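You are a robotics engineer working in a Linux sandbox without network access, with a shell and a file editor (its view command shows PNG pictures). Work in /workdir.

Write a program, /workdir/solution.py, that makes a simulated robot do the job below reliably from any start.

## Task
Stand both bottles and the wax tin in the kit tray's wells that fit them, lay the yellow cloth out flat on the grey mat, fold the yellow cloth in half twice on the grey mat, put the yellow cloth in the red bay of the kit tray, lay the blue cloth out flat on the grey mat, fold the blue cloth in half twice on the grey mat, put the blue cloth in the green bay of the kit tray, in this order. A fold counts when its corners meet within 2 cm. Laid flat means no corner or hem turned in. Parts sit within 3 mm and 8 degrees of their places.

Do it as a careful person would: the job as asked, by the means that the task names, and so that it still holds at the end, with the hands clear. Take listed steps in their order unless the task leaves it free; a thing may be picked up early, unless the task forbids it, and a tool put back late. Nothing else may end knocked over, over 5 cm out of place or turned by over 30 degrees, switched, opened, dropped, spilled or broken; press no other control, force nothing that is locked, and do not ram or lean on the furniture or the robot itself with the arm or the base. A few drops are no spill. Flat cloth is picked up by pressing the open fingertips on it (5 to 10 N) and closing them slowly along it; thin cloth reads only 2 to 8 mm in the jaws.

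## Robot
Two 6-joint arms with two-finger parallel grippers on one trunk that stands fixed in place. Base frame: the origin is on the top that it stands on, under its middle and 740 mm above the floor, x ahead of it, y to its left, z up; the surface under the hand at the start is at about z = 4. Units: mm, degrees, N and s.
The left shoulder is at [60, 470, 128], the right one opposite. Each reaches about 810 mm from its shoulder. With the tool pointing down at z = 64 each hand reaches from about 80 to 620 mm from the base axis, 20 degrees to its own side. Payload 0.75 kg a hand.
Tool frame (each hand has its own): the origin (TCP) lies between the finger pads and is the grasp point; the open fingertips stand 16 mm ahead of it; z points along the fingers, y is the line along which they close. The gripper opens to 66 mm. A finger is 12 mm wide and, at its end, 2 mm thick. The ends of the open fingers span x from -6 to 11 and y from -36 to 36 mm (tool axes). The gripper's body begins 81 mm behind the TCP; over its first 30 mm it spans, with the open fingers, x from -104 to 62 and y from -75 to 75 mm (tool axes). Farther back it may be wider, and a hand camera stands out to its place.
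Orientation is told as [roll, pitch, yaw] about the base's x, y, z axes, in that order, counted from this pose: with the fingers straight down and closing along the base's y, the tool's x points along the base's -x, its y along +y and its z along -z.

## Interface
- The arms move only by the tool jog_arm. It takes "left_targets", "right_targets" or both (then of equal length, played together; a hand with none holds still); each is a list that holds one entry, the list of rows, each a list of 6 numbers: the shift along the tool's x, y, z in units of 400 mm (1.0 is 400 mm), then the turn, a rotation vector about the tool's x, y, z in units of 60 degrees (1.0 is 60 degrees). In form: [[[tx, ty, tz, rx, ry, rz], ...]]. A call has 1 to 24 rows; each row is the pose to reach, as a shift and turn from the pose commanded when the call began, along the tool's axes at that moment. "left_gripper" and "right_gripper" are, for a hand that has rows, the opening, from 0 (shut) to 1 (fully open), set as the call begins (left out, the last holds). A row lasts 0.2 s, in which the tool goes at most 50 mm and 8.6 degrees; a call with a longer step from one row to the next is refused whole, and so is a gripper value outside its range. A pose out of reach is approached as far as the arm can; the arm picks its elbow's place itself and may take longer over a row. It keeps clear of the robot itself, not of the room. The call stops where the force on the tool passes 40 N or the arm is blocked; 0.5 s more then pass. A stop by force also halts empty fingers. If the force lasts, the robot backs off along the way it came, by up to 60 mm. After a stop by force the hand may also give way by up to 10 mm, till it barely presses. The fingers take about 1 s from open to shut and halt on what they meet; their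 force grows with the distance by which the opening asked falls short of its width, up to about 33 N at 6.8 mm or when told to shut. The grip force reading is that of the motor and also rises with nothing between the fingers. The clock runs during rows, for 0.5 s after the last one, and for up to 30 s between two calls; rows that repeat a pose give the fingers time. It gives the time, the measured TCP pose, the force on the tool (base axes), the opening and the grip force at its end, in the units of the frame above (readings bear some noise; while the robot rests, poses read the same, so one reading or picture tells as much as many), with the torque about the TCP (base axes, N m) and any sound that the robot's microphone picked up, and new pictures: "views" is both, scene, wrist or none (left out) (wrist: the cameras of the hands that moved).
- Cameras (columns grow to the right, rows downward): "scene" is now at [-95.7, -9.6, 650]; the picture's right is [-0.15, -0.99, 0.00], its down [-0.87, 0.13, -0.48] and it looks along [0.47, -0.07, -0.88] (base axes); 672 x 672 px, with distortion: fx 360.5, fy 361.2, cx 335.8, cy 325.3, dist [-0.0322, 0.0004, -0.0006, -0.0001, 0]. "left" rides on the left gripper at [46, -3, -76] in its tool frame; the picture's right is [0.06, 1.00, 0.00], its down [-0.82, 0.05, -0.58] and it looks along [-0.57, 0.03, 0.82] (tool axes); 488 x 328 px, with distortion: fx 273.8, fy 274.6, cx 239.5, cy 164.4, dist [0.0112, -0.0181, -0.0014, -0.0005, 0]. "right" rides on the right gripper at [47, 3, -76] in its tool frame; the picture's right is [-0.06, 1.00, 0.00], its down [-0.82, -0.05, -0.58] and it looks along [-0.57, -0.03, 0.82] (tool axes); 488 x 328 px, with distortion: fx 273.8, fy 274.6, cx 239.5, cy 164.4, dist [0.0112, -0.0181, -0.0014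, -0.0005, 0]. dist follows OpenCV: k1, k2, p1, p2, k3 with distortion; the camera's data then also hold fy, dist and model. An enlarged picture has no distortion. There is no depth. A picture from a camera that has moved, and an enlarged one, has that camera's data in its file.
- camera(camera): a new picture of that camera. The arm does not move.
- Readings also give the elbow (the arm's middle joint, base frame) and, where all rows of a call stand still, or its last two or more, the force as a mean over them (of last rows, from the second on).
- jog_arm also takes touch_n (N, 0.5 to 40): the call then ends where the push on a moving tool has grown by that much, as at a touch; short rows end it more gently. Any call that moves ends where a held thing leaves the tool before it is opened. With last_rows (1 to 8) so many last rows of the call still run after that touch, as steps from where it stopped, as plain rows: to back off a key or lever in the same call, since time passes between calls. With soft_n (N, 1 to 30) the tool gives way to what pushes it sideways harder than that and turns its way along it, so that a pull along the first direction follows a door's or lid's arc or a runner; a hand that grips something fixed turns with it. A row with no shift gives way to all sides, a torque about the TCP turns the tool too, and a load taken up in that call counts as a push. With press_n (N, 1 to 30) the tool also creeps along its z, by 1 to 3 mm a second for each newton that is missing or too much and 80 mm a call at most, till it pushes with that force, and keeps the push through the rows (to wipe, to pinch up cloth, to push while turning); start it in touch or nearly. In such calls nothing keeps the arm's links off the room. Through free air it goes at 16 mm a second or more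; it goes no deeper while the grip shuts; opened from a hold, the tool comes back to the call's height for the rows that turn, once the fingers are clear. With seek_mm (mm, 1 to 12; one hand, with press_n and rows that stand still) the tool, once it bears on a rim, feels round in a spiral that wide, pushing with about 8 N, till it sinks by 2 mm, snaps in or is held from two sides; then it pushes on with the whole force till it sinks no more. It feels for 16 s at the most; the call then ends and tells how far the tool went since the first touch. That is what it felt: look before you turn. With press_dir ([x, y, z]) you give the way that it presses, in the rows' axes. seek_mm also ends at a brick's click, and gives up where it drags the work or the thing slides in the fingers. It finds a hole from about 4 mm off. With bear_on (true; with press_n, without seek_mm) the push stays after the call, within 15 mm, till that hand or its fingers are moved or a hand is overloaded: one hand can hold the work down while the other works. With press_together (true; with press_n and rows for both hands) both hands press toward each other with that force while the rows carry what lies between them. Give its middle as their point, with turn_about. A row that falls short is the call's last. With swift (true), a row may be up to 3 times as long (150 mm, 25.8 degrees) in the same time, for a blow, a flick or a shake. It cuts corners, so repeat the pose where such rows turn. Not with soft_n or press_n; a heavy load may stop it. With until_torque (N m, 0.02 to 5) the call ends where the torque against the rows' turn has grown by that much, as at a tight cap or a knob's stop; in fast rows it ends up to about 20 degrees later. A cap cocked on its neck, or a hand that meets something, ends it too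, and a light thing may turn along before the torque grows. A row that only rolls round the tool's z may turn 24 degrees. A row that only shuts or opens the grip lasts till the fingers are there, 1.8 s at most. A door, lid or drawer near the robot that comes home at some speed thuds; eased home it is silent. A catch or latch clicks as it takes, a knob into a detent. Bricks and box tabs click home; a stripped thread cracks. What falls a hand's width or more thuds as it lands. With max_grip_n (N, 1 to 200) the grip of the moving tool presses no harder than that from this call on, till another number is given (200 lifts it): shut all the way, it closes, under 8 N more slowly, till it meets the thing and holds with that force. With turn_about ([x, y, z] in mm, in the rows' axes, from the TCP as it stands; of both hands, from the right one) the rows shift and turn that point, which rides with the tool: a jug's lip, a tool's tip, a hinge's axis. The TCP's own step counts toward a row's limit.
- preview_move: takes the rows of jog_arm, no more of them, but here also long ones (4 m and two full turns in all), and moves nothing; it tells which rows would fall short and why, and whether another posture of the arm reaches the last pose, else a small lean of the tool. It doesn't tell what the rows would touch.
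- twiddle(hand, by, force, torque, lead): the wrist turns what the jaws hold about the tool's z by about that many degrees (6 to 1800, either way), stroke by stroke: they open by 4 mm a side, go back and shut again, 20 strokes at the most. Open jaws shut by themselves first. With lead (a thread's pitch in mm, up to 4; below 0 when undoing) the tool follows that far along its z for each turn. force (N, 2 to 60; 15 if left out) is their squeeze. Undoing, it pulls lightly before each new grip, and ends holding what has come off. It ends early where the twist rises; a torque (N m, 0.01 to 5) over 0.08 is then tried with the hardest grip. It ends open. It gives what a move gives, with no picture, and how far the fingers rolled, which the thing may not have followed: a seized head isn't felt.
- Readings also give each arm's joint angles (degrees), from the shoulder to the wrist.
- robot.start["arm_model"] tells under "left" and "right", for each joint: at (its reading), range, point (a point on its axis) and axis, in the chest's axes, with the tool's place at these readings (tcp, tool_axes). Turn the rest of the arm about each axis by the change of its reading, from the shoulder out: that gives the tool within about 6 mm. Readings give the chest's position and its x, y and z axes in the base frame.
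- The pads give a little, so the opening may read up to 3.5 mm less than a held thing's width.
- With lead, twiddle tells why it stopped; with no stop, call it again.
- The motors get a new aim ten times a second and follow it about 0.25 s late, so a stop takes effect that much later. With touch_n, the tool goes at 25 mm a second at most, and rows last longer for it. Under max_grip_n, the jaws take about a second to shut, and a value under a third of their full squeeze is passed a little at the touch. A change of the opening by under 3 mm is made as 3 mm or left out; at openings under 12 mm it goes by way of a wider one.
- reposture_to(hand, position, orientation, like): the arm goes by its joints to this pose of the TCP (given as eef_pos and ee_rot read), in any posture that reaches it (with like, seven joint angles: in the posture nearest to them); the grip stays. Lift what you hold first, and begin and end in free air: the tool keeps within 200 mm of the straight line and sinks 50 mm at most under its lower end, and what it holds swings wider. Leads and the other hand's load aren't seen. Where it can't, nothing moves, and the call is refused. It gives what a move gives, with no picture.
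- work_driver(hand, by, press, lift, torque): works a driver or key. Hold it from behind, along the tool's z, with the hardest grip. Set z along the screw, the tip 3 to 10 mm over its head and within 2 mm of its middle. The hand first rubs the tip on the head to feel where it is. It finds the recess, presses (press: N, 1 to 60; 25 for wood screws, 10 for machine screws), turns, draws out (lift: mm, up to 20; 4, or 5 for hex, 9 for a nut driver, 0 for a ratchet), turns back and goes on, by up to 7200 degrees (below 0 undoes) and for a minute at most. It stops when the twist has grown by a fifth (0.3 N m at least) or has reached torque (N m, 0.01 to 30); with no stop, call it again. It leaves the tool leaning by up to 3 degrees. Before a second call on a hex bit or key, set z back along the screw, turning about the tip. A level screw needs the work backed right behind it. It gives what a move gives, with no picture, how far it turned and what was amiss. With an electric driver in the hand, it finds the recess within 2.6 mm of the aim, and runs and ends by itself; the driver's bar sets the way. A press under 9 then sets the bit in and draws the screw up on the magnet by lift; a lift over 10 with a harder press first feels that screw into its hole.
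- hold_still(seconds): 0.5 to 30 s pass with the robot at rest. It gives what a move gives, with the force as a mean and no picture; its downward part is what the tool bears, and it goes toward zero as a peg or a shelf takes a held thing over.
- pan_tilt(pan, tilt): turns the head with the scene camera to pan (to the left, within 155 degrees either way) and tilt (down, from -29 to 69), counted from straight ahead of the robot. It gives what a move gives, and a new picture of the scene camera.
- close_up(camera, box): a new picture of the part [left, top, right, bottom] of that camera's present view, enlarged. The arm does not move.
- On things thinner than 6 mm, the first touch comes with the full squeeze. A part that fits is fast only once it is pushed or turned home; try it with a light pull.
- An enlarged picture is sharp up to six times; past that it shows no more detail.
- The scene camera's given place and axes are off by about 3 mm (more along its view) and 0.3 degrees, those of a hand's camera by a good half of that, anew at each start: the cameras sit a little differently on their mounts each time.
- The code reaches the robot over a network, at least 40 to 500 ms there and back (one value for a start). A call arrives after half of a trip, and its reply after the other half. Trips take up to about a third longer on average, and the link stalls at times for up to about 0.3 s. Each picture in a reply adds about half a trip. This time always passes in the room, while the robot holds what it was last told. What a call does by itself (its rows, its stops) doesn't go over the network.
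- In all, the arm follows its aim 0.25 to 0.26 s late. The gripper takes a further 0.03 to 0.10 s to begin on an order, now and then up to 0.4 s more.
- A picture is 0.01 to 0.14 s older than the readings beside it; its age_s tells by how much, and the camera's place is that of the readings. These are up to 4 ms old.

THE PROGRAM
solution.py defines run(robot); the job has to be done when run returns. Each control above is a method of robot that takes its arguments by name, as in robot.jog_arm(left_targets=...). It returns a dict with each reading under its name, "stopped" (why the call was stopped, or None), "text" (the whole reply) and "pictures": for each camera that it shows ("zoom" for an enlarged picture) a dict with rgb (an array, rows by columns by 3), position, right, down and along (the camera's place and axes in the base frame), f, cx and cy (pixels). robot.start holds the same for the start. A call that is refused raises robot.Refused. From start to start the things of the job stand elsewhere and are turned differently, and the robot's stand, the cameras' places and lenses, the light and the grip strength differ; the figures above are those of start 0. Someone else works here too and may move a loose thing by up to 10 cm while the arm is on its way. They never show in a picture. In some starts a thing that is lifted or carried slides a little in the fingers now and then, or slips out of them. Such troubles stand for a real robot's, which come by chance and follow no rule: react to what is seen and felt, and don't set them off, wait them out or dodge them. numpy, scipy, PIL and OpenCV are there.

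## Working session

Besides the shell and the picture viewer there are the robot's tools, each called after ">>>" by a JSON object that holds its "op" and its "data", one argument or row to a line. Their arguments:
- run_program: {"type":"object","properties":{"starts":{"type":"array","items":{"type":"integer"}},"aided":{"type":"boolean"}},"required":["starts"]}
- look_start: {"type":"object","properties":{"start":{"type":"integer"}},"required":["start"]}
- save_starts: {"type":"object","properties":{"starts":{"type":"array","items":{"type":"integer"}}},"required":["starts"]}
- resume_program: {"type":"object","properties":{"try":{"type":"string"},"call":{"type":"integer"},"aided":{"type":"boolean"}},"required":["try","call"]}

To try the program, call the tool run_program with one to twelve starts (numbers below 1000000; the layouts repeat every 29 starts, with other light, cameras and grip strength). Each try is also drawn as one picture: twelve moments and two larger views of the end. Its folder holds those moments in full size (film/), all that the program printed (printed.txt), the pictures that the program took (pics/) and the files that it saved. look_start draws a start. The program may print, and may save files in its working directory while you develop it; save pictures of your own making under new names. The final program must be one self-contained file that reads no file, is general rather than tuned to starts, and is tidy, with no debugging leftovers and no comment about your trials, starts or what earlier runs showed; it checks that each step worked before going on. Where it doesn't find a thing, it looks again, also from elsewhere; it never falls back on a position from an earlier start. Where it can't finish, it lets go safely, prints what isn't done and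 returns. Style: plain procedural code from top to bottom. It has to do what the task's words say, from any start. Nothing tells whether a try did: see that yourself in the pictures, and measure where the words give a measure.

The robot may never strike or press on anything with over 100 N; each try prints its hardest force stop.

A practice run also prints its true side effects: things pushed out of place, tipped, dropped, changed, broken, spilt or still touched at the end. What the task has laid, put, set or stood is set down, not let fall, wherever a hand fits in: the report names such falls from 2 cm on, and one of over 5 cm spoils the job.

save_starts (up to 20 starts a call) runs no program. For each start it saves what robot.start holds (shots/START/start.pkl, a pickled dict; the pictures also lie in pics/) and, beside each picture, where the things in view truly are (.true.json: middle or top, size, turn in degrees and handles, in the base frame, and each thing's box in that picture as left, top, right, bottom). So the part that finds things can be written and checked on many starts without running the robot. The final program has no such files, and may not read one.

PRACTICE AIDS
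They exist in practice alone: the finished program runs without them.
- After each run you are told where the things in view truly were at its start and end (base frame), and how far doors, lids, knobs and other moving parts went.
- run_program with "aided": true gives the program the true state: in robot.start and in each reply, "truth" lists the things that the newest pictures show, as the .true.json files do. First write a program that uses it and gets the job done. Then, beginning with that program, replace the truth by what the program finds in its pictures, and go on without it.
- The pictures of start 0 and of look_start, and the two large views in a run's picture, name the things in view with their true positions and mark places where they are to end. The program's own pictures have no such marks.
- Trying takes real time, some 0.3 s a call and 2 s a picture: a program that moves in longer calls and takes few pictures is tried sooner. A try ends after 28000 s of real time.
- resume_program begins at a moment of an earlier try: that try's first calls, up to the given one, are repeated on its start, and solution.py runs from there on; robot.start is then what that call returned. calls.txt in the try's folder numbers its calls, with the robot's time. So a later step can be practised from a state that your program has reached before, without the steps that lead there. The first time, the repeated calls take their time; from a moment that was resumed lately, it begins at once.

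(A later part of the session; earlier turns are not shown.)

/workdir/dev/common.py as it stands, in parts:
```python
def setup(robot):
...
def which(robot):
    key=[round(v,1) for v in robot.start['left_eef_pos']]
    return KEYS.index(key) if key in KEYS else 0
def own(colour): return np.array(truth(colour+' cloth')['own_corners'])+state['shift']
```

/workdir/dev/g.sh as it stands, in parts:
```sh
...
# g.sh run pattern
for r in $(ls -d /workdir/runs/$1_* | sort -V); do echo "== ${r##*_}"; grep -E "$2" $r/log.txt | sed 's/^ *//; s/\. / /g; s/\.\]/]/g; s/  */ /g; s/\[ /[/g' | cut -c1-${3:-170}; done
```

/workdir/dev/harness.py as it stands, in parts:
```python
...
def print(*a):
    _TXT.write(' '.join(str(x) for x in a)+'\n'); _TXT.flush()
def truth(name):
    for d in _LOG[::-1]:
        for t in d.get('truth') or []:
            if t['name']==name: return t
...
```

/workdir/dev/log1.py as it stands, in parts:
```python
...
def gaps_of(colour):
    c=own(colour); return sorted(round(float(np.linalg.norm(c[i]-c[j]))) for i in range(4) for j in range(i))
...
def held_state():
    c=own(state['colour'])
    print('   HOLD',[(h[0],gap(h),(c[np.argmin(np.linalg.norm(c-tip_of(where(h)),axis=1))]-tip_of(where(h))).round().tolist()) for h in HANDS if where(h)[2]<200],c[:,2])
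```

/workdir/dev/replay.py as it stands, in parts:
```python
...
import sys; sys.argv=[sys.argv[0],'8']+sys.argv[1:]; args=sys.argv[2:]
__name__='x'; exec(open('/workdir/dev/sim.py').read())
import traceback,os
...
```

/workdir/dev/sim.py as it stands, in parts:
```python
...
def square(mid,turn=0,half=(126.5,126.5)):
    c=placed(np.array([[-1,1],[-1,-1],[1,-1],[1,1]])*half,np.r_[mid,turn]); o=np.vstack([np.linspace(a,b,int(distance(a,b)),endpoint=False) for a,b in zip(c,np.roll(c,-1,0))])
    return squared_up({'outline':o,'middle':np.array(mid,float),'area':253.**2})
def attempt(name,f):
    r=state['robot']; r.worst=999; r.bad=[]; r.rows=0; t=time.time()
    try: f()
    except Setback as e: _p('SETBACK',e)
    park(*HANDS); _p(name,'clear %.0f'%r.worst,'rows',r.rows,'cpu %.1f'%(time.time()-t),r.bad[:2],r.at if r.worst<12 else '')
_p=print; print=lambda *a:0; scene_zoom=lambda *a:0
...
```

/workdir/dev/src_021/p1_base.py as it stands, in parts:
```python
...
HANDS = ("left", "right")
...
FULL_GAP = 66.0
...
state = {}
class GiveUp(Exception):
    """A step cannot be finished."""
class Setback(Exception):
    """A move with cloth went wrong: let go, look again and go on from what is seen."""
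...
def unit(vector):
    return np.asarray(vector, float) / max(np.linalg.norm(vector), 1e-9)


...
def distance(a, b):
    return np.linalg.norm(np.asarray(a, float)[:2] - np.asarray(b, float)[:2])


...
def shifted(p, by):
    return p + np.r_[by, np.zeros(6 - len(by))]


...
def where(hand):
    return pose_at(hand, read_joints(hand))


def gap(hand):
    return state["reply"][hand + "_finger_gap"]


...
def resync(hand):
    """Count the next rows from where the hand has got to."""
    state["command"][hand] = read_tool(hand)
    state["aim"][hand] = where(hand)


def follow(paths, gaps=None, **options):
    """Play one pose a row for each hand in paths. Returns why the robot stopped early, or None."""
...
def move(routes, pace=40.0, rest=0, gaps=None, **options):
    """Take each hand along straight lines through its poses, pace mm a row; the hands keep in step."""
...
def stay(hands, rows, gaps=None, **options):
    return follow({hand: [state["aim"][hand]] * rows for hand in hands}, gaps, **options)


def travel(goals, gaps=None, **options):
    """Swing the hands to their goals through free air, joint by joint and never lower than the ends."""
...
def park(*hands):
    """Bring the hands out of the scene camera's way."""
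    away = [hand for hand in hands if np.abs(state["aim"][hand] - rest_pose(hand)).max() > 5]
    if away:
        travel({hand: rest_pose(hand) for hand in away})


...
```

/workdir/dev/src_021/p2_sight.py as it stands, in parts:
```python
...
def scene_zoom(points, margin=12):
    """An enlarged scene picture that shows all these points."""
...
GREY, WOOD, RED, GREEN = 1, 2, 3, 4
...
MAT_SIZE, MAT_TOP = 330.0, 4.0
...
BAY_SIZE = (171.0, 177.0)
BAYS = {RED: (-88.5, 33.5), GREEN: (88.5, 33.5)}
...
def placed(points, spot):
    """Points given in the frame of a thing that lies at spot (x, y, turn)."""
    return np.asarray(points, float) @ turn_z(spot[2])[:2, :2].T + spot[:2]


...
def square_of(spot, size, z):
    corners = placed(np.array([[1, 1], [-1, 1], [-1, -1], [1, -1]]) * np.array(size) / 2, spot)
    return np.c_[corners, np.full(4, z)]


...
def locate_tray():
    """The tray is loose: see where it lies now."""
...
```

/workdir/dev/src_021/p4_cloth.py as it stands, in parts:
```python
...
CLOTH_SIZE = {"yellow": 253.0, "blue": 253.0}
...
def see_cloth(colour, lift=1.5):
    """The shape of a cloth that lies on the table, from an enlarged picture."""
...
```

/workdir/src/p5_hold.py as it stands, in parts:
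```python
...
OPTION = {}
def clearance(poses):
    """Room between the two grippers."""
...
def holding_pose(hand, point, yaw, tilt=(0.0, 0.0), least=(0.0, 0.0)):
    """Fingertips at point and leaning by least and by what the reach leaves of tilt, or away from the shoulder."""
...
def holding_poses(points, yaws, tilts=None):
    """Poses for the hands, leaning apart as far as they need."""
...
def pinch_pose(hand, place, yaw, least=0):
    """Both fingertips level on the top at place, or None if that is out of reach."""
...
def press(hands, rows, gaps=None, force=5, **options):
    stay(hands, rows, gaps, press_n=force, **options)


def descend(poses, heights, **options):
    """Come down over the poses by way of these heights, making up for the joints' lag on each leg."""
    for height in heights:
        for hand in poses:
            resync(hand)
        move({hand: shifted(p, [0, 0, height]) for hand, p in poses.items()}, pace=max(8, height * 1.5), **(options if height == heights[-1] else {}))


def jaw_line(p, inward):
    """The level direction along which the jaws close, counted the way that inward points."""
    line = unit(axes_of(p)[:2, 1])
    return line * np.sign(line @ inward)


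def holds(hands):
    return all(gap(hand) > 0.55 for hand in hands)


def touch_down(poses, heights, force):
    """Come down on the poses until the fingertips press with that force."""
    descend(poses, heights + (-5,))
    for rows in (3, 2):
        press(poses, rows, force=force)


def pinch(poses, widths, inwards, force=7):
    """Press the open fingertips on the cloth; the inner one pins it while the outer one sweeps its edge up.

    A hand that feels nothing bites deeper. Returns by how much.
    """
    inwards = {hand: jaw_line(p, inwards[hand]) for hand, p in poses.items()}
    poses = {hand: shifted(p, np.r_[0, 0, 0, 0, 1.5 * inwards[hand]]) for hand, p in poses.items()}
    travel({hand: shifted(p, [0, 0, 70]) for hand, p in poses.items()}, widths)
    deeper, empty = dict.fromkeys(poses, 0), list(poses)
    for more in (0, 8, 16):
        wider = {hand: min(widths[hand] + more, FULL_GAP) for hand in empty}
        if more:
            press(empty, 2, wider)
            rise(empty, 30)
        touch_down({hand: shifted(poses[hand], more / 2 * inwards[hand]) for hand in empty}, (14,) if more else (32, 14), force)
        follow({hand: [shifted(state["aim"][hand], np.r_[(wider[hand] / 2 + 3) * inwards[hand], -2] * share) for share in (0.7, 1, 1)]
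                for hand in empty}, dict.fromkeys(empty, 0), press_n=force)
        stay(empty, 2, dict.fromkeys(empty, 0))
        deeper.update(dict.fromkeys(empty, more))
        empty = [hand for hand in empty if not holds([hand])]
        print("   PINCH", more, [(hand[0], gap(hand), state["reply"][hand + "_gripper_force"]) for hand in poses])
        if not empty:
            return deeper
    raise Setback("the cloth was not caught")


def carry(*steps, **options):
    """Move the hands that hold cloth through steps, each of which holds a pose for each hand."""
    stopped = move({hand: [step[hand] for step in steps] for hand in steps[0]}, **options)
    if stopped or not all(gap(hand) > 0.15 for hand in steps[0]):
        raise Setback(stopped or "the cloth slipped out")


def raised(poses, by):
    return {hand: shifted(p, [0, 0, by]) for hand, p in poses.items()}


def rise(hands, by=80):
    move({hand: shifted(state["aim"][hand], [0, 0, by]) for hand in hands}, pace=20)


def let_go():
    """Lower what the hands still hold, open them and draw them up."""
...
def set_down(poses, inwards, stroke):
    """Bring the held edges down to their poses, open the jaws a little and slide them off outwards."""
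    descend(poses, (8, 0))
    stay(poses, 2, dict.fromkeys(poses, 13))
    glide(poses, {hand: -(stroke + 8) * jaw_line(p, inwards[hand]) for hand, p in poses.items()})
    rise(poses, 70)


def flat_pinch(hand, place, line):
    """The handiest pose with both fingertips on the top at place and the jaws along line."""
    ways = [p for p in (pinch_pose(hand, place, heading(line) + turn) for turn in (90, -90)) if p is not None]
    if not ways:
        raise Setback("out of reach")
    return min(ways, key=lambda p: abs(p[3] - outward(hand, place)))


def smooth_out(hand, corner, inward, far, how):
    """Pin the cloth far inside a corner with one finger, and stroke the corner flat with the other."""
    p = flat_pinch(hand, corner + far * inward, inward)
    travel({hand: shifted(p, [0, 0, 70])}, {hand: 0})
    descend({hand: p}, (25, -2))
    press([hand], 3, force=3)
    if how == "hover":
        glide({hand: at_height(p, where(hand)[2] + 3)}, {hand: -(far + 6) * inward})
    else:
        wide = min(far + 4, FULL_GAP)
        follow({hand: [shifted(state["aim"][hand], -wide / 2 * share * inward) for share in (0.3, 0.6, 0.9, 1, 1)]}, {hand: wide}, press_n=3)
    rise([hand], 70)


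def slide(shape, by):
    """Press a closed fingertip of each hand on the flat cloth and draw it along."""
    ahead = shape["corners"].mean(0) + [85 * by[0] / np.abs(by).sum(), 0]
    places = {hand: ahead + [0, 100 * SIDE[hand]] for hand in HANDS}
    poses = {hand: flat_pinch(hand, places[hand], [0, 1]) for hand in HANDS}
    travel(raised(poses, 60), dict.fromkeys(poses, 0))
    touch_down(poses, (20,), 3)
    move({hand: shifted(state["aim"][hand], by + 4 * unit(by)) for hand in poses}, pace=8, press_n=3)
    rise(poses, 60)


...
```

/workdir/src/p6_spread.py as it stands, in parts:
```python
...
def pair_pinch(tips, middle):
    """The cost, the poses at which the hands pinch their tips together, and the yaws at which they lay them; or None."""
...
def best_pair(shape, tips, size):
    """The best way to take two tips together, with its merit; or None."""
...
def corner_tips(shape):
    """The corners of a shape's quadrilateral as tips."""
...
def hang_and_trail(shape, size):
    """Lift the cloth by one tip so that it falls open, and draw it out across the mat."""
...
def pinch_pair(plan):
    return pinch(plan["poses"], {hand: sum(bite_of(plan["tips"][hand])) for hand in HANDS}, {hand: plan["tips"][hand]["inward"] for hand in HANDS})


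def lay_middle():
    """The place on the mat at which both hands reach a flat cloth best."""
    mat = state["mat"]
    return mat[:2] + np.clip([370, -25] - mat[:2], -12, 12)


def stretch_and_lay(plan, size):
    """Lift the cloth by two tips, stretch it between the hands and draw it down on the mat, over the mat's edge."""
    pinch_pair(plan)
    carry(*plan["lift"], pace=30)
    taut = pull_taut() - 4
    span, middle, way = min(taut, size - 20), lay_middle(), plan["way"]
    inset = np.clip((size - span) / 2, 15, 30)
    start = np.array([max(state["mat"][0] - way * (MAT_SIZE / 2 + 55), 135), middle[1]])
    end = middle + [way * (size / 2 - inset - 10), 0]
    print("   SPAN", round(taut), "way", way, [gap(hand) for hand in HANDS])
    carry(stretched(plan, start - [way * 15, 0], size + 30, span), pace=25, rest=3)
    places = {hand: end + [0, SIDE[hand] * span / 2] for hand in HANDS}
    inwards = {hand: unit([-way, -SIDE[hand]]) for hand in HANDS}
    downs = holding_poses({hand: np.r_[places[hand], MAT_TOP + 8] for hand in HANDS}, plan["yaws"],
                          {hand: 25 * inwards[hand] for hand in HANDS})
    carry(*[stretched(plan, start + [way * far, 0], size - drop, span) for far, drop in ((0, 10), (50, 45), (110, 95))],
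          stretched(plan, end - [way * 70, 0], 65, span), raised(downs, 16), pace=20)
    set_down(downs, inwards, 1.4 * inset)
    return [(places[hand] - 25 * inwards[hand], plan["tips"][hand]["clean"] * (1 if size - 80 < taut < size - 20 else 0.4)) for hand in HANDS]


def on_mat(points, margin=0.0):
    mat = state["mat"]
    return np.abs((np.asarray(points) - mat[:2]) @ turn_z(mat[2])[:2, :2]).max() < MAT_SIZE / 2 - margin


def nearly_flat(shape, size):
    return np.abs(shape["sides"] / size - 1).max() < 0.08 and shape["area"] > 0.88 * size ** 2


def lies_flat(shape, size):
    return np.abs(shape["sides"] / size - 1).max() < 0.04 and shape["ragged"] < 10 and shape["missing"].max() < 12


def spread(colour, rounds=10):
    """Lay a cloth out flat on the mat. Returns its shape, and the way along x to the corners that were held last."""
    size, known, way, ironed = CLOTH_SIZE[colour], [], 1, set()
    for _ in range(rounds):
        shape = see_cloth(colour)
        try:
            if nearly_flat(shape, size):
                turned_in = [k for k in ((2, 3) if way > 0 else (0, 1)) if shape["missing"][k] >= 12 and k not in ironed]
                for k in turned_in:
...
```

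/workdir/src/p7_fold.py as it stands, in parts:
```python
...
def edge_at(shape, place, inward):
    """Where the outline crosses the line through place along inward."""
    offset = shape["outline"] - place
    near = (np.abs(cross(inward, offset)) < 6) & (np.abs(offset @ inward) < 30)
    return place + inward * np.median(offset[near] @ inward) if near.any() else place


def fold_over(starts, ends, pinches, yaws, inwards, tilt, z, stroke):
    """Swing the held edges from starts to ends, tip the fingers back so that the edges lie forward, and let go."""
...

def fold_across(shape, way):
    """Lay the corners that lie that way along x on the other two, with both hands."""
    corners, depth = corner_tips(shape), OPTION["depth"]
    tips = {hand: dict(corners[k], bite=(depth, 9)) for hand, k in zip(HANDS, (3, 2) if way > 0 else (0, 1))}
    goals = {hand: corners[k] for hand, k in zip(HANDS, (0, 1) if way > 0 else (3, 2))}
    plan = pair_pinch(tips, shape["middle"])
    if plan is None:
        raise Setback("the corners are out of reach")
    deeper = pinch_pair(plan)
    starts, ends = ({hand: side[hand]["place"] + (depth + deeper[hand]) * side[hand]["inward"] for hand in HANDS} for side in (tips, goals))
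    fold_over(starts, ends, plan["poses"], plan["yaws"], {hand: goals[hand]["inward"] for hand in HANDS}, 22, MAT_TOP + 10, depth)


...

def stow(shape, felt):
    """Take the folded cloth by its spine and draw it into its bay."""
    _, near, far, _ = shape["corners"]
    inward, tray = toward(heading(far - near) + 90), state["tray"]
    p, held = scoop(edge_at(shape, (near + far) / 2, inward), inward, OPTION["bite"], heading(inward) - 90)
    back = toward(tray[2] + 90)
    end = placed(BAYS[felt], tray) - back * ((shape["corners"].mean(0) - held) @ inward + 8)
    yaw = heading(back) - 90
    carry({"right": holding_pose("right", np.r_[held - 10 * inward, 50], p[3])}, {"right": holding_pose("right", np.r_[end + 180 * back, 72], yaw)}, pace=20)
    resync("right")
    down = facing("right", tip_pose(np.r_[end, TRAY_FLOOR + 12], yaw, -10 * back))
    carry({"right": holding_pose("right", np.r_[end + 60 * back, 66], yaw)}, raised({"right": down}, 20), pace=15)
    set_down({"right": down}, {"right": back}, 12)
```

```bash
cd /workdir; for s in 0 5 7 8; do echo == $s; grep -B2 -A1 'STOP' runs/022_start$s/log.txt | grep -v SETBACK | sed 's/do_cloth>//; s/\. / /g; s/  */ /g' | cut -c1-260 | head -9; done; for s in 3 5 7; do echo == $s; grep -B22 'GIVEUP' runs/022_start$s/log.txt | grep -E 'PINCH|touch_down>press' | sed 's/\. / /g; s/  */ /g; s/.*press//' | cut -c1-200 | tail -5; done; cat dev/sim.py
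```

```text
== 0
#42 stretch_and_lay>pinch_pair>pinch>stay t=87.6 w=6 |l n2 [268.8 311.9 17.2 -20.1 -0.2 -1.5] F[-4.4, 4.5, 6.5] g1.4/33.0 |r n2 [256.2 155.4 20.7 20 30.3 12.7] F[-2.7, -14.8, 7.3] g1.4/33.0
 PINCH 0 [('l', 1.4, 33.0), ('r', 1.4, 33.0)]
#43 spread>stretch_and_lay>carry>move t=89.1 w=7 |l n24 [265.4 308.7 44 -20 -1.1 -0.8] F[0.5, -2.1, 4.5] g1.4/33.2 |r n24 [257.2 153.4 25.2 19.5 21.3 16.8] F[-4.7, -23.0, -0.7] g1.4/33.2 STOP stopped in row 4 (right hand): the force on the tool passed its limi
== 5
#37 pinch>touch_down>descend>move t=70.3 w=1 |l n1 [251.5 302.7 50.2 -79.8 3 -24.1] F[1.3, 0.1, 5.0] g43.0/0.0 |r n1 [132 155.3 54.5 -33.1 -22.4 17.1] F[0.5, 4.4, 4.0] g43.0/0.0
#38 pinch>touch_down>descend>move t=71.3 w=1 |l n2 [250.1 304.2 31 -79.7 2.9 -23.8] F[1.2, -0.7, 5.1] g43.0/0.1 |r n2 [131.1 152.4 29.9 -33.5 -22.7 16.7] F[-1.1, -5.5, 1.7] g43.0/0.0
#39 pinch>touch_down>descend>move t=72.8 w=4 |l n3 [251.4 303.1 19.8 -78.6 3.2 -24.8] F[-4.0, 1.3, 2.5] g42.6/0.1 |r n3 [131.8 153.6 16 -33.5 -22.6 16.7] F[-1.4, -3.7, -0.4] g43.0/0.1 STOP stopped in row 3 (left hand): the force on the tool passed its limit at
#40 pinch>touch_down>press>stay t=74.0 w=4 |l n3 [251.8 302.9 19.8 -78.6 3.3 -24.9] F[-8.2, 8.1, 16.7] g42.1/0.2 |r n3 [131.8 155 16.1 -33.5 -22.5 16.9] F[-4.0, -21.0, 4.4] g43.2/0.5
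== 7
#37 pinch>touch_down>descend>move t=75.6 w=1 |l n1 [251.1 330.8 50.2 -33.9 -0.9 -1.5] F[1.3, -0.9, 3.7] g43.1/0.1 |r n1 [240.1 153.2 54.5 28.9 24.2 15.5] F[-0.2, 1.3, 3.7] g43.1/0.1
#38 pinch>touch_down>descend>move t=76.7 w=2 |l n2 [252.3 330.7 29.6 -33.9 -0.9 -1.3] F[0.4, -2.1, 4.7] g43.1/0.1 |r n2 [239.4 150.6 31.1 28.7 23.9 15.2] F[-0.1, 1.8, 3.8] g43.1/0.1
#39 pinch>touch_down>descend>move t=78.3 w=4 |l n3 [253 330.9 17 -33.4 -0.9 -1.4] F[-1.7, 0.1, 3.1] g42.8/0.0 |r n3 [238.9 150.8 19 29.2 24 15 ] F[-1.0, -5.5, 0.2] g43.4/1.1 STOP stopped in row 3 (left hand): the force on the tool passed its limit at 49 N (the
#40 pinch>touch_down>press>stay t=79.7 w=4 |l n3 [253.2 330.9 16.9 -33.1 -0.8 -1.5] F[-6.2, 2.4, 19.7] g42.8/0.1 |r n3 [238.8 154.7 19.3 29.1 23.9 15.6] F[-6.1, -20.4, 4.0] g43.4/0.9
== 8
 SPAN 136 way 1.0 [1.8, 1.8]
#76 spread>stretch_and_lay>carry>move t=140.8 w=18 |l n20 [174 63.7 275.5 -42.6 1.1 -19.4] F[-1.9, 24.5, -23.2] g1.8/33.4 |r n20 [129 -20.3 99.4 61.9 3.1 6.2] F[0.4, -6.3, 18.0] g1.8/31.2
#77 spread>stretch_and_lay>carry>move t=144.1 w=12 |l n24 [271.5 66.3 183.1 -43.6 0.7 -20.8] F[3.1, -2.5, -2.3] g1.8/32.5 |r n24 [218.5 -9.7 21.1 63.6 2.1 7.2] F[0.6, 2.8, 3.0] g1.8/31.6 STOP stopped in row 11 (right hand): the force on the tool passed its lim
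#78 spread>let_go>move t=145.7 w=7 |l n6 [288.2 57.8 171.2 -42.4 5.3 -27.3] F[0.9, 0.9, 1.4] g1.8/33.2 STOP stopped in row 5 (left hand): the force on the tool passed its limit at 59 N (the readings are from after the stop); the
#79 spread>let_go>stay t=147.4 w=6 |l n3 [286.9 59 171.3 -42.7 4.9 -26.8] F[-1.1, 2.6, -0.4] g29.7/0.1 |r n3 [208.5 -6.7 21.7 60.1 -0.4 7.6] F[-1.6, 2.6, 3.4] g29.0/0.0
#80 spread>let_go>move t=149.2 w=6 |l n5 [297.1 60.4 195.5 -41.4 7.3 -29.7] F[2.0, -1.1, 3.2] g29.7/0.1 |r n5 [215.2 -26.1 57.2 58.4 -3.3 -0.8] F[0.9, 1.3, 0.9] g29.7/0.0 STOP stopped in row 5 (right hand): the force on the tool passed its limit at 40 N (the r
#81 spread>see_cloth>park>travel t=152.9 w=3 |l n15 [243.3 438.1 269.6 -10 -0.2 -0.4] F[5.0, -1.0, 2.7] g29.7/0.0 |r n15 [ 246.3 -439.5 265.8 9.6 -0.3 0.8] F[5.2, 1.1, 3.1] g29.7/0.1
== 3
>stay t=617.4 w=3 |l n2 [490.5 58.4 21 -45.1 5.9 -8 ] F[-3.4, 3.1, 5.0] g38.0/0.1 |r n2 [ 495.5 -174.4 21.7 45.2 0.7 2.2] F[1.8, 1.3, 12.3] g37.8/0.1
 PINCH 8 [('l', 0.0, 15.9), ('r', 0.0, 15.6)]
>stay t=626.1 w=4 |l n3 [484.3 58.3 21.1 -44.8 5 -7.3] F[6.1, -5.2, 6.5] g46.2/0.0 |r n3 [ 492.5 -172.6 23 45.2 0.4 2.1] F[1.3, 1.4, 4.6] g46.4/0.1
>stay t=627.2 w=3 |l n2 [484.5 58.2 21 -44.5 5.1 -7.3] F[6.7, -6.0, 10.0] g46.2/0.0 |r n2 [ 492.6 -172.8 21.8 44.8 0.5 2.2] F[3.6, 2.4, 14.1] g46.2/0.1
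 PINCH 16 [('l', 1.7, 19.9), ('r', 0.0, 14.5)]
== 5
>stay t=570.1 w=3 |l n2 [441.4 98.5 21.7 -49.6 0.6 -2.9] F[1.2, -2.8, 8.6] g38.1/0.8
 PINCH 8 [('l', 0.0, 25.6), ('r', 1.5, 32.8)]
>stay t=578.3 w=3 |l n3 [436.9 96.9 27.2 -49.6 0.4 -2.6] F[1.0, -2.1, 4.0] g46.4/0.0
>stay t=579.3 w=3 |l n2 [437.2 96.9 21.7 -49.6 0.5 -2.6] F[1.8, -1.7, 6.1] g46.4/0.0
 PINCH 16 [('l', 0.0, 25.5), ('r', 1.5, 32.6)]
== 7
>stay t=589.9 w=4 |l n2 [477.6 78.3 22.2 -46.8 6.1 -8.4] F[-0.7, 1.3, 8.0] g37.8/0.0
 PINCH 8 [('l', 0.0, 17.4), ('r', 1.6, 21.8)]
>stay t=598.9 w=4 |l n3 [472.4 75.5 28.3 -46.9 6.2 -8.5] F[1.6, -0.8, 4.1] g45.6/0.0
>stay t=600.0 w=3 |l n2 [472.6 75.2 22.2 -46.9 6 -8.4] F[-2.4, 2.0, 5.9] g45.6/0.0
 PINCH 16 [('l', 0.0, 16.1), ('r', 1.6, 22.6)]
# dry run of planning functions on a logged state
import sys; sys.path.insert(0,'/workdir/dev')
from load import *
exec(open('/workdir/solution.py').read().split('# ======== dev harness')[0])
L=log(runs(20)[int(sys.argv[1])]); i=[i for i,d in enumerate(L) if 'do_cloth' in d['stack']][0]
state.update(pickle.loads(L[i-1]['state'])); state['reply']=[d for d in L[:i] if d['what']=='jog_arm'][-1]
import time
class R:
    rows=0
    def jog_arm(s,**kw):
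        r=dict(state['reply'],stopped=None)
        for h in HANDS:
            if h+'_targets' in kw:
                rows=np.array([[0]*6]+kw[h+'_targets'][0]); st=np.linalg.norm(np.diff(rows[:,:3],axis=0),axis=1).max()*400
                rot=Rotation.from_rotvec(rows[:,3:]*60,degrees=True); tu=np.degrees((rot[:-1].inv()*rot[1:]).magnitude()).max()
                assert st<50 and tu<8.6,(st,tu)
                p,a=state['command'][h]; r[h+'_eef_pos']=p+a@rows[-1,:3]*400; r[h+'_ee_rot']=Rotation.from_matrix(a@rot[-1].as_matrix()@FINGERS_DOWN).as_euler('xyz',degrees=True); r[h+'_finger_gap']=1.5; r[h+'_gripper_force']=30
                n=len(rows)-1
        old=state['reply']; state['reply']=r; P={h:where(h) for h in HANDS}; state['reply']=old; s.rows+=n
        s.worst=min(s.worst,clearance(P)); s.at=[f.name for f in __import__('traceback').extract_stack()][-5:-1] if s.worst==clearance(P) else getattr(s,'at',0); s.bad+=[(h,P[h].round()) for h in HANDS if not reachable(h,P[h],0)]
        return r
state['robot']=R(); held_state=lambda:0
def square(mid,turn=0,half=(126.5,126.5)):
    c=placed(np.array([[-1,1],[-1,-1],[1,-1],[1,1]])*half,np.r_[mid,turn]); o=np.vstack([np.linspace(a,b,int(distance(a,b)),endpoint=False) for a,b in zip(c,np.roll(c,-1,0))])
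    return squared_up({'outline':o,'middle':np.array(mid,float),'area':253.**2})
def attempt(name,f):
    r=state['robot']; r.worst=999; r.bad=[]; r.rows=0; t=time.time()
    try: f()
    except Setback as e: _p('SETBACK',e)
    park(*HANDS); _p(name,'clear %.0f'%r.worst,'rows',r.rows,'cpu %.1f'%(time.time()-t),r.bad[:2],r.at if r.worst<12 else '')
_p=print; print=lambda *a:0; scene_zoom=lambda *a:0
if __name__=='__main__':
  for h in HANDS: resync(h)
  m=lay_middle(); sh=square(m,5); T=corner_tips(sh); _p(state['mat'])
  OPTION.update(depth=27,hands=1,width=30,force=7,bite=24)
  for I in ((3,2),(0,1),(0,3),(3,0),(1,2),(2,1)):
        plan=pair_pinch({'left':T[I[0]],'right':T[I[1]]},sh['middle'])
        if plan: attempt(('lay',I,plan['cost']),lambda:stretch_and_lay(dict(plan,lift=lifting_steps(plan,253)),253))
  for t in T: attempt('hang',lambda:hang_and_trail({'tips':[t]},253))
  for way in (1,-1):
    attempt('fold',lambda:fold_across(sh,way))
    for hands in (1,2):
      OPTION['hands']=hands; attempt(('fold2',hands),lambda:fold_middle(square(m-[62*way,0],3,(63,126)))); _p(OPTION['hands'])
  pk=square(state['mat'][:2]+[-20,-60],3,(63,63))
  for felt in (RED,GREEN): attempt('stow',lambda:stow(pk,felt))
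```

```bash
cd /workdir; for s in 3 7; do echo == $s; grep -B24 'GIVEUP' runs/022_start$s/log.txt | sed 's/\. / /g; s/  */ /g; s/^#[0-9]* //; s/[a-z_]*>pinch_pair>//; s/t=[0-9.]* w=[0-9]* //; s/[a-z_>]*>//' | cut -c1-170 ; done; grep -h 'PINCH' runs/022_start*/log.txt | python -c "
import sys,re,collections
c=collections.Counter()
for l in sys.stdin:
    m=int(l.split()[1]); g=[float(x) for x in re.findall(r\"', ([0-9.]+),\",l)]
    for v in g: c[m,v>0.55]+=1
print(c)"
```

```text
== 3
move |l n3 [489.9 66.6 20.4 -44.9 4.7 -6.9] F[8.3, -6.8, 13.7] g29.8/0.1 |r n3 [ 493.1 -178.4 21.2 45.3 -0.9 1.1] F[-10.2, -6.0, 13.0] g30.0/0.1
stay |l n3 [490 66.6 20.5 -44.9 4.7 -6.9] F[2.9, -2.6, 9.6] g29.8/0.8 |r n3 [ 493.1 -178.3 21.3 45.3 -1 1.1] F[-8.0, -4.7, 8.6] g30.2/0.1
stay |l n2 [489.9 66.7 20.5 -44.9 4.7 -6.9] F[4.6, -3.9, 9.5] g30.0/0.0 |r n2 [ 493.1 -178.4 21.3 45.2 -1 1.1] F[-7.6, -4.6, 10.7] g30.0/0.0
pinch |l n3 [481.8 57.3 21.1 -44.2 5.1 -7.2] F[10.4, -7.4, 13.0] g0.0/16.2 |r n3 [ 503.5 -189.7 20.8 43 0.6 1.2] F[13.6, 0.1, 8.5] g0.0/14.8
stay |l n2 [481.8 57.3 21.1 -44.2 5.3 -7.2] F[9.9, -6.3, 12.6] g0.0/15.7 |r n2 [ 503.3 -189.6 20.8 43 0.6 1.2] F[13.9, -1.4, 7.5] g0.0/15.5
 PINCH 0 [('l', 0.0, 15.7), ('r', 0.0, 15.5)]
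stay |l n2 [484.4 60.1 20.8 -43.7 5.3 -7 ] F[0.8, 2.0, 8.6] g37.6/0.1 |r n2 [ 489.3 -174.6 21.4 44.3 -0.5 0.9] F[1.2, -2.0, 7.3] g38.4/0.9
move |l n2 [475.6 58.7 27.9 -44.2 3.6 -5.7] F[-3.2, 2.7, -5.6] g38.0/0.0 |r n2 [ 477.1 -168.6 29.5 45.3 -2.8 -0.2] F[2.1, 0.9, -6.0] g38.0/0.0
move |l n1 [484.8 63.3 33.3 -44.8 4.2 -6.3] F[-0.8, 1.2, -5.3] g38.0/0.0 |r n1 [ 490.2 -177.3 35.4 45.1 -1.2 1.3] F[12.3, 8.1, -3.0] g38.0/0.0
move |l n3 [488.4 60.3 27.2 -45 5.5 -7.4] F[7.9, -6.7, 0.3] g38.0/0.0 |r n3 [ 494.5 -174.8 31.7 45.3 0.3 2.1] F[3.8, 2.1, 3.3] g38.0/0.1
stay |l n3 [490 58.7 26.3 -45 5.9 -7.9] F[-2.4, 1.9, 3.1] g38.0/0.0 |r n3 [ 495.3 -174.1 23.9 45.3 0.6 2.3] F[1.4, 1.2, 4.3] g38.0/0.0
stay |l n2 [490.5 58.4 21 -45.1 5.9 -8 ] F[-3.4, 3.1, 5.0] g38.0/0.1 |r n2 [ 495.5 -174.4 21.7 45.2 0.7 2.2] F[1.8, 1.3, 12.3] g37.8/0.1
pinch |l n3 [481 46.1 21.5 -44.7 6.7 -8.4] F[8.9, -6.0, 9.5] g0.0/15.5 |r n3 [ 503.7 -184.4 21.2 43.1 2.3 2.1] F[17.7, 1.6, 10.2] g0.0/15.8
stay |l n2 [481 46.1 21.5 -44.7 6.7 -8.4] F[8.5, -5.5, 9.8] g0.0/15.9 |r n2 [ 503.5 -184.3 21.2 43.1 2.3 2.1] F[16.5, 0.0, 9.0] g0.0/15.6
 PINCH 8 [('l', 0.0, 15.9), ('r', 0.0, 15.6)]
stay |l n2 [468.6 33.5 22.2 -45.5 6.1 -8.8] F[-8.1, 5.8, 9.5] g46.0/0.2 |r n2 [ 502.8 -185.9 21.3 42.9 2.5 1.7] F[10.5, -3.1, 7.3] g44.5/0.1
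move |l n2 [472.2 41.5 31.4 -45.2 5.3 -7.4] F[-6.9, 8.0, -3.9] g46.4/0.1 |r n2 [ 474.7 -159.4 28.6 46.1 -0.7 0.9] F[0.9, 1.3, -5.0] g46.4/0.0
move |l n2 [482.9 59.9 28.8 -44.5 4.5 -6.4] F[16.9, -16.2, -1.8] g46.4/0.1 |r n2 [ 487.9 -175.5 36.2 45.2 -1 1.2] F[-0.1, -0.5, -5.8] g46.4/0.1
move |l n3 [483 59.5 20.7 -44.9 4.8 -6.8] F[14.2, -12.0, 0.3] g46.2/0.1 |r n3 [ 491.7 -172.9 32.4 45.3 0.4 2.1] F[1.5, 1.2, 2.9] g46.4/0.0
stay |l n3 [484.3 58.3 21.1 -44.8 5 -7.3] F[6.1, -5.2, 6.5] g46.2/0.0 |r n3 [ 492.5 -172.6 23 45.2 0.4 2.1] F[1.3, 1.4, 4.6] g46.4/0.1
stay |l n2 [484.5 58.2 21 -44.5 5.1 -7.3] F[6.7, -6.0, 10.0] g46.2/0.0 |r n2 [ 492.6 -172.8 21.8 44.8 0.5 2.2] F[3.6, 2.4, 14.1] g46.2/0.1
pinch |l n3 [473.2 42.6 21.3 -44.9 6 -8 ] F[5.1, -2.2, 8.7] g1.7/19.8 |r n3 [ 497.7 -179.9 21 43 1.9 1.5] F[14.7, 0.1, 9.3] g0.0/14.2
stay |l n2 [473.2 42.6 21.3 -44.9 6 -8 ] F[5.2, -1.6, 10.3] g1.7/19.9 |r n2 [ 497.6 -179.9 21.1 43 2 1.4] F[15.0, 0.1, 9.5] g0.0/14.5
 PINCH 16 [('l', 1.7, 19.9), ('r', 0.0, 14.5)]
 GIVEUP the cloth was not caught
== 7
move |l n3 [475.1 87.2 21.8 -47.2 4.6 -7.2] F[2.9, -2.0, 13.3] g30.1/0.2 |r n3 [ 468.9 -154.7 20.7 43.3 -0.8 1.5] F[0.5, -1.7, 15.8] g30.1/0.2
stay |l n3 [475.1 87.2 22 -47.4 4.5 -7.3] F[2.1, -2.3, 11.1] g30.1/0.4 |r n3 [ 468.9 -154.8 20.8 43.3 -0.8 1.5] F[0.1, 0.0, 9.8] g29.8/0.4
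stay |l n2 [475 87.2 22 -47.4 4.5 -7.3] F[1.6, -2.5, 10.2] g30.1/0.0 |r n2 [ 468.8 -154.8 20.9 43.3 -0.8 1.5] F[2.3, -0.5, 9.9] g29.8/0.1
pinch |l n3 [464.2 76.7 22.5 -47.2 4.5 -7.2] F[6.0, -4.0, 13.5] g0.0/17.4 |r n3 [ 459.7 -144.4 21 43 -0.8 1.2] F[5.1, 1.9, 11.1] g1.6/22.1
stay |l n2 [464.2 76.7 22.6 -47.2 4.5 -7.3] F[4.8, -5.5, 11.9] g0.0/17.3 |r n2 [ 459.7 -144.4 21 43 -0.8 1.2] F[4.9, 1.6, 11.4] g1.6/22.4
 PINCH 0 [('l', 0.0, 17.3), ('r', 1.6, 22.4)]
stay |l n2 [471.7 84.1 21.7 -46.2 4.9 -7 ] F[8.4, -4.9, 10.5] g37.2/0.0
move |l n2 [456.6 80.4 27.1 -47.2 2.6 -5.3] F[-1.0, 0.7, -6.0] g38.1/0.1
move |l n1 [469.5 86.5 34 -47.1 3.9 -6.5] F[1.2, -0.5, -4.7] g38.1/0.1
move |l n3 [475.5 79.9 33.2 -47.1 5.9 -8.3] F[4.9, -4.5, 2.7] g38.1/0.2
stay |l n3 [477.3 78.2 27.5 -47 6.2 -8.6] F[1.7, -1.3, 4.3] g38.1/0.1
stay |l n2 [477.6 78.3 22.2 -46.8 6.1 -8.4] F[-0.7, 1.3, 8.0] g37.8/0.0
pinch |l n3 [487.6 86.1 21.4 -44.9 7.7 -7.6] F[10.1, 1.5, 9.7] g0.0/17.3
stay |l n2 [487.5 86.1 21.4 -44.9 7.7 -7.6] F[9.9, 2.1, 8.9] g0.0/17.4
 PINCH 8 [('l', 0.0, 17.4), ('r', 1.6, 21.8)]
stay |l n2 [470.8 70.4 21.8 -45.8 7 -8.4] F[6.7, -2.9, 8.9] g46.2/1.0
move |l n2 [457.3 66.7 28.8 -47.6 4.8 -7.1] F[1.0, -0.3, -7.2] g45.6/0.1
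move |l n1 [468.3 82.6 35 -46.8 4.1 -6.6] F[4.4, -4.2, -5.4] g45.6/0.0
move |l n3 [471 77.4 31.8 -47 5.7 -8.1] F[6.5, -6.2, 2.6] g45.6/0.1
stay |l n3 [472.4 75.5 28.3 -46.9 6.2 -8.5] F[1.6, -0.8, 4.1] g45.6/0.0
stay |l n2 [472.6 75.2 22.2 -46.9 6 -8.4] F[-2.4, 2.0, 5.9] g45.6/0.0
pinch |l n3 [480.3 81.2 21.5 -44.8 7.4 -7.8] F[12.0, -0.1, 8.5] g0.0/16.7
stay |l n2 [480.3 81.2 21.5 -44.8 7.4 -7.8] F[10.4, -0.4, 7.4] g0.0/16.1
 PINCH 16 [('l', 0.0, 16.1), ('r', 1.6, 22.6)]
 GIVEUP the cloth was not caught
Counter({(0, True): 290, (8, True): 21, (0, False): 18, (16, True): 10, (8, False): 9, (16, False): 4})
```

```bash
cd /workdir; cp -r src dev/src_022; python - <<'EOF'
import re
p='src/p5_hold.py'; s=open(p).read()
old=s[s.index('def touch_down'):s.index('def carry')]
new='''def touch_down(poses, heights, force):
    """Come down on the poses until the fingertips press with that force. An arm is the stiffer the nearer its hand is."""
    descend(poses, heights)
    for hand in poses:
        resync(hand)
    move({hand: shifted(p, [0, 0, -distance(p, state["arm"][hand]["shoulder"]) ** 2 / 55000]) for hand, p in poses.items()}, pace=7)
    for rows in (3, 2):
        press(poses, rows, force=force)


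def pinch(poses, widths, inwards, force=7, sweep=1.0):
    """Press the open fingertips on the cloth; the inner one pins it while the outer one sweeps its edge up.

    A hand that feels nothing bites deeper, leaning more on the finger that slid. Returns by how much it bit deeper.
    """
    inwards = {hand: jaw_line(p, inwards[hand]) for hand, p in poses.items()}
    deeper, tilts, empty = dict.fromkeys(poses, 0), dict.fromkeys(poses, 1.2 * sweep), list(poses)
    travel(raised(poses, 70), widths)
    for more in (0, 4, 10):
        wider = {hand: min(widths[hand] + more, FULL_GAP) for hand in empty}
        if more:
            rise(empty, 30)
            stay(empty, 2, wider)
        touch_down({hand: shifted(poses[hand], np.r_[sweep * more / 2 * inwards[hand], 0, 0, tilts[hand] * inwards[hand]])
                    for hand in empty}, (32, 14), force)
        before = {hand: where(hand) for hand in empty}
        follow({hand: [shifted(before[hand], np.r_[sweep * (wider[hand] / 2 + 3) * inwards[hand], -2] * share) for share in (0.7, 1, 1)]
                for hand in empty}, dict.fromkeys(empty, 0), press_n=force)
        stay(empty, 2, dict.fromkeys(empty, 0))
        print("   PINCH", more, [(hand[0], gap(hand), round((where(hand) - before[hand])[:2] @ inwards[hand])) for hand in empty])
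        deeper.update(dict.fromkeys(empty, more))
        empty = [hand for hand in empty if not holds([hand])]
        if not empty:
            return deeper
        for hand in empty:
            tilts[hand] += np.sign((where(hand) - before[hand])[:2] @ inwards[hand]) * (1.2 if more else 2)
    raise Setback("the cloth was not caught")


'''
s=s.replace(old,new)
old=s[s.index('def smooth_out'):s.index('def slide')]
new='''def press_flat(tips, thick=0.0):
    """Brush curled-up corners outwards with the closed fingertips and press them flat."""
    poses = {hand: flat_pinch(hand, tip["place"] + OPTION["press"] * tip["inward"], tip["inward"]) for hand, tip in tips.items()}
    if len(poses) == 2 and clearance({hand: shifted(p, 26 * tips[hand]["inward"]) for hand, p in poses.items()}) < 15:
        for hand in tips:
            press_flat({hand: tips[hand]}, thick)
            park(hand)
        return
    inside = {hand: shifted(p, np.r_[26 * tips[hand]["inward"], thick]) for hand, p in poses.items()}
    travel(raised(inside, 70), dict.fromkeys(poses, 0))
    descend(inside, (30, 9 + thick))
    for hand in poses:
        resync(hand)
    move(raised(poses, 7 + thick), pace=8)
    touch_down(raised(poses, thick), (), 4)
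    press(poses, 3, force=4)
    rise(poses, 60)


'''
s=s.replace(old,new); open(p,'w').write(s)

p='src/p6_spread.py'; s=open(p).read()
old=s[s.index('def spread'):]
new='''def spread(colour, rounds=14):
    """Lay a cloth out flat on the mat. Returns its shape."""
    size, known, curled = CLOTH_SIZE[colour], [], None
    for _ in range(rounds):
        shape = see_cloth(colour)
        try:
            if nearly_flat(shape, size):
                if curled:
                    tips = corner_tips(shape)
                    for pair in ((3, 2), (0, 1)):
                        chosen = {hand: tips[k] for hand, k in zip(HANDS, pair) if k in curled or shape["missing"][k] > 9}
                        if chosen:
                            print("   PRESS", pair, list(chosen))
                            press_flat(chosen)
                    curled = None
                    continue
                if lies_flat(shape, size):
                    if on_mat(shape["corners"], 3):
                        return shape
                    slide(shape, lay_middle() - shape["corners"].mean(0))
                    continue
            for tip in shape["tips"]:
                tip["clean"] = max([tip["clean"]] + [0.6 * clean for place, clean in known if distance(place, tip["place"]) < 30])
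            pair = best_pair(shape, shape["tips"], size)
            print("   PAIR", pair and ([t["place"].round().tolist() for t in pair["tips"].values()], round(pair["merit"], 3)))
            if pair and pair["merit"] > (0.04 if known else 0.1):
                known, curled = stretch_and_lay(pair, size), (2, 3) if pair["way"] > 0 else (0, 1)
            else:
                known = hang_and_trail(shape, size)
        except (Setback, state["robot"].Refused) as trouble:
            print("   SETBACK", trouble)
            let_go()
            known = []
    return see_cloth(colour)
'''
s=s.replace(old,new)
s=s.replace('''    span, middle, way = min(taut, size - 20), lay_middle(), plan["way"]
    inset = np.clip((size - span) / 2, 15, 30)
    start = np.array([max(state["mat"][0] - way * (MAT_SIZE / 2 + 55), 135), middle[1]])''','''    span, middle, way = min(taut, size - 20), lay_middle(), plan["way"]
    inset = np.clip((size - span) / 2, 15, 30)
    start = np.array([max(state["mat"][0] - way * (MAT_SIZE / 2 + 55), 135 if span > 170 else 220), middle[1]])''')
open(p,'w').write(s)

p='src/p7_fold.py'; s=open(p).read()
old=s[s.index('def fold_across'):s.index('def stow')]
new='''def fold_across(shape, way, thick=0.0):
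    """Lay the corners that lie that way along x on the other two, with both hands."""
    corners, depth = corner_tips(shape), OPTION["depth"]
    tips = {hand: dict(corners[k], bite=(depth, 9)) for hand, k in zip(HANDS, (3, 2) if way > 0 else (0, 1))}
    goals = {hand: corners[k] for hand, k in zip(HANDS, (0, 1) if way > 0 else (3, 2))}
    plan = pair_pinch(tips, shape["middle"])
    if plan is None:
        raise Setback("the corners are out of reach")
    deeper = pinch_pair(plan)
    starts, ends = ({hand: side[hand]["place"] + (depth + deeper[hand]) * side[hand]["inward"] for hand in HANDS} for side in (tips, goals))
    fold_over(starts, ends, plan["poses"], plan["yaws"], {hand: goals[hand]["inward"] for hand in HANDS}, 22, MAT_TOP + 10 + thick, depth)


def scoop(hand, edge, inward, depth, yaw=None):
    """Take all layers of an edge. Returns the hand's pose, and the place of the cloth that it pins."""
    place = edge + inward * (depth - 8) / 2
    p = flat_pinch(hand, place, inward) if yaw is None else pinch_pose(hand, place, yaw)
    deeper = pinch({hand: p}, {hand: depth + 8}, {hand: inward})[hand]
    return p, edge + (depth + deeper) * inward


def drape(places, yaws, back, end, hang):
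    """Lift the cloth by the line that the hands hold, so that its halves hang together, and draw it down, edges trailing back."""
    middle = np.mean(list(places.values()), 0)

    def held(centre, z, tilt=0.0):
        return holding_poses({hand: np.r_[centre + OPTION["taut"] * (place - middle), MAT_TOP + z] for hand, place in places.items()},
                             yaws, dict.fromkeys(places, tilt * back))

    drag = OPTION["drag"]
    carry(held(middle, 30), held(middle, 80), held(middle, hang + 22), pace=15)
    carry(held(end + (hang + drag + 15) * back, hang + 22), pace=15, rest=3)
    scene_zoom(np.array([[*place - middle + end + (hang + drag + 15) * back, z] for place in places.values() for z in (0, 160)]))
    held_state()
    downs = held(end, 9, 25)
    carry(*[held(end + far * back, z, tilt) for far, z, tilt in (
        (hang + drag, hang + 6, 0), (hang + 0.4 * drag - 8, hang - 12, 0), (0.62 * hang + 0.15 * drag, 0.62 * hang, 8), (32, 34, 18))],
        raised(downs, 12), pace=15)
    return downs


def fold_lengthwise(shape):
    """Fold the flat cloth about its middle line along x, with the fold to the right."""
    near_left, near_right, far_right, far_left = shape["corners"]
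    along, back = unit(far_left + far_right - near_left - near_right), unit(near_left + far_left - near_right - far_right)
    places = {"left": edge_at(shape, (near_left + near_right) / 2, along) + OPTION["inset"] * along,
              "right": edge_at(shape, (far_left + far_right) / 2, -along) - OPTION["inset"] * along}
    poses = {hand: flat_pinch(hand, places[hand], back) for hand in HANDS}
    pinch(poses, dict.fromkeys(HANDS, OPTION["width"]), dict.fromkeys(HANDS, back), sweep=0)
    end = np.array([np.mean(list(places.values()), 0)[0], -70])
    downs = drape(places, {hand: p[3] for hand, p in poses.items()}, back, end, 125 - OPTION["width"] / 2)
    set_down(downs, dict.fromkeys(HANDS, back), OPTION["width"] / 2)


def fold_crosswise(shape):
    """Fold the folded cloth about its middle line along y, with the fold toward the robot."""
    near_left, near_right, far_right, far_left = shape["corners"]
    back, across = unit(far_left + far_right - near_left - near_right), unit(near_left + far_left - near_right - far_right)
    poses, places = {}, {}
    poses["right"], places["right"] = scoop("right", edge_at(shape, (near_right + far_right) / 2, across), across, 20)
    carry({"right": holding_pose("right", np.r_[places["right"], MAT_TOP + 6], poses["right"][3], least=42 * across)}, pace=10)
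    poses["left"], places["left"] = scoop("left", edge_at(shape, (near_left + far_left) / 2, -across), -across, OPTION["depth"])
    end = np.array([max(state["mat"][0] - 110, 250), np.mean(list(places.values()), 0)[1]])
    downs = drape(places, {hand: p[3] for hand, p in poses.items()}, back, end, 122)
    set_down(downs, {"left": -across, "right": across}, 14)


'''
s=s.replace(old,new).replace('scoop(edge_at(shape, (near + far) / 2, inward)','scoop("right", edge_at(shape, (near + far) / 2, inward)')
open(p,'w').write(s)
EOF
cat > dev/e16.py <<'EOF'
def see_stowed(colour,felt):
    park(*HANDS); locate_tray(); b=placed(BAYS[felt],state['tray'])
    scene_zoom(square_of(np.r_[b,0],BAY_SIZE,5)); t=truth(colour+' cloth')
    print('   STOWED',gaps_of(colour),own(colour)[:,2],t['lies_open'],(np.array(t['corners'])[:,:2]+state['shift'][:2]-b).round().tolist(),t['top_z'])
def dump(colour,felt):
    shape=see_cloth(colour); p=flat_pinch('right',shape['middle'],[0,1]) if distance(shape['middle'],(60,-470))<620 else None
    if p is None: return
    pinch({'right':p},{'right':60},{'right':np.array([0,1.])},12,0); b=placed(BAYS[felt],state['tray'])
    carry({'right':holding_pose('right',np.r_[p[:2],270],p[3])},{'right':holding_pose('right',np.r_[b,270],p[3])},{'right':holding_pose('right',np.r_[b,60],p[3])}); let_go()
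def note(tag,colour):
    print('   OWN',tag,own(colour)[state['order']].round().astype(int).tolist())
def do_cloth(colour,felt,k):
    size=CLOTH_SIZE[colour]; state['colour']=colour; locate_tray()
    shape=spread(colour,11)
    if not nearly_flat(shape,size): raise GiveUp('not flat')
    c=own(colour); state['order']=[int(np.argmin([distance(p,q) for p in c])) for q in shape['corners']]; note('flat',colour)
    print('   FOLD1'); fold_lengthwise(shape)
    shape=see_cloth(colour,3); note('one',colour)
    if shape['area']>.62*size**2: raise GiveUp('not folded')
    print('   FOLD2')
    if OPTION['second']=='M': fold_crosswise(shape)
    else:
        fold_across(shape,1,4); shape=see_cloth(colour,5); note('raw',colour)
        press_flat({'left':corner_tips(shape)[0]},5)
    shape=see_cloth(colour,5); note('two',colour)
    if shape['area']>.36*size**2: raise GiveUp('not folded')
    print('   STOW'); locate_tray(); stow(shape,felt); see_stowed(colour,felt); note('bay',colour)
def run(robot):
    setup(robot); k=which(robot)
    for n,(colour,felt) in enumerate((('yellow',RED),('blue',GREEN))):
        OPTION.update(second='MO'[(k+n)%2],depth=(21,27)[k//2%2],width=(24,34)[(k//4+n)%2],drag=(35,60)[k//8%2 if k<16 else k%2],taut=(1.0,0.96)[k//12%2],inset=(12,20)[k//3%2],bite=26,press=(11,7)[k//6%2])
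        print('   CASE',k,colour,' '.join(f'{a}={b}' for a,b in OPTION.items()))
        try: do_cloth(colour,felt,k)
        except (GiveUp,Setback,robot.Refused) as e:
            print('   GIVEUP',e); let_go()
            try:
                if not n: dump(colour,felt)
            except (GiveUp,Setback,robot.Refused) as e: let_go()
EOF
dev/build.sh dev/keys.py dev/resume.py dev/common.py dev/log1.py dev/e16.py
python - <<'EOF'
s=open('/workdir/dev/sim.py').read()
s=s[:s.index("if __name__=='__main__':")]+'''if __name__=='__main__':
  for h in HANDS: resync(h)
  m=lay_middle(); sh=square(m,5); T=corner_tips(sh); _p(state['mat'])
  OPTION.update(depth=27,width=30,force=7,bite=24,drag=60,taut=1.0,inset=12,press=11)
  for pair in ((3,2),(0,1)): attempt('press',lambda:press_flat({h:T[k] for h,k in zip(HANDS,pair)}))
  attempt('fold1',lambda:fold_lengthwise(sh))
  half=square([m[0],-20],3,(126,63))
  attempt('foldM',lambda:fold_crosswise(half))
  attempt('foldO',lambda:fold_across(half,1,4))
  pk=square([m[0]-60,-20],3,(63,63))
  attempt('press',lambda:press_flat({'left':corner_tips(pk)[0]},5))
  for felt in (RED,GREEN): attempt('stow',lambda:stow(pk,felt))
'''
open('/workdir/dev/sim.py','w').write(s)
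EOF
for k in 8 10 3; do python dev/sim.py $k; done
```

```text
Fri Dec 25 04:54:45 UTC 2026
undefined: set()
[394.11 -12.27  -0.02]
press clear 421 rows 97 cpu 0.3 [] 
press clear 338 rows 120 cpu 0.2 [] 
fold1 clear 0 rows 107 cpu 0.4 [('left', array([268., -96.,  29.,   5.,   6.,   2.])), ('left', array([266., -97.,  28.,   5.,   6.,   2.]))] ['fold_lengthwise', 'pinch', 'stay', 'follow']
SETBACK out of reach
foldM clear 388 rows 44 cpu 0.1 [] 
SETBACK the corners are out of reach
foldO clear 999 rows 0 cpu 0.3 [] 
press clear 289 rows 57 cpu 0.1 [] 
stow clear 382 rows 66 cpu 0.1 [] 
stow clear 382 rows 75 cpu 0.1 [] 
[341.11 -59.08  -0.09]
press clear 389 rows 95 cpu 0.3 [] 
press clear 321 rows 120 cpu 0.2 [] 
fold1 clear 20 rows 109 cpu 0.6 [('left', array([238., -98.,  28.,   5.,   5.,   2.]))] 
SETBACK out of reach
foldM clear 385 rows 44 cpu 0.1 [] 
SETBACK the corners are out of reach
foldO clear 999 rows 0 cpu 0.3 [] 
press clear 293 rows 57 cpu 0.1 [] 
stow clear 381 rows 71 cpu 0.1 [] 
stow clear 381 rows 75 cpu 0.1 [] 
[387.    -6.38   0.16]
press clear 420 rows 95 cpu 0.3 [] 
press clear 344 rows 120 cpu 0.3 [] 
fold1 clear 0 rows 106 cpu 0.7 [('left', array([259., -97.,  28.,   5.,   6.,  -1.]))] ['fold_lengthwise', 'pinch', 'stay', 'follow']
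SETBACK out of reach
foldM clear 387 rows 44 cpu 0.1 [] 
SETBACK the corners are out of reach
foldO clear 999 rows 0 cpu 0.6 [] 
press clear 290 rows 57 cpu 0.1 [] 
stow clear 382 rows 69 cpu 0.2 [] 
stow clear 382 rows 76 cpu 0.2 [] 
```

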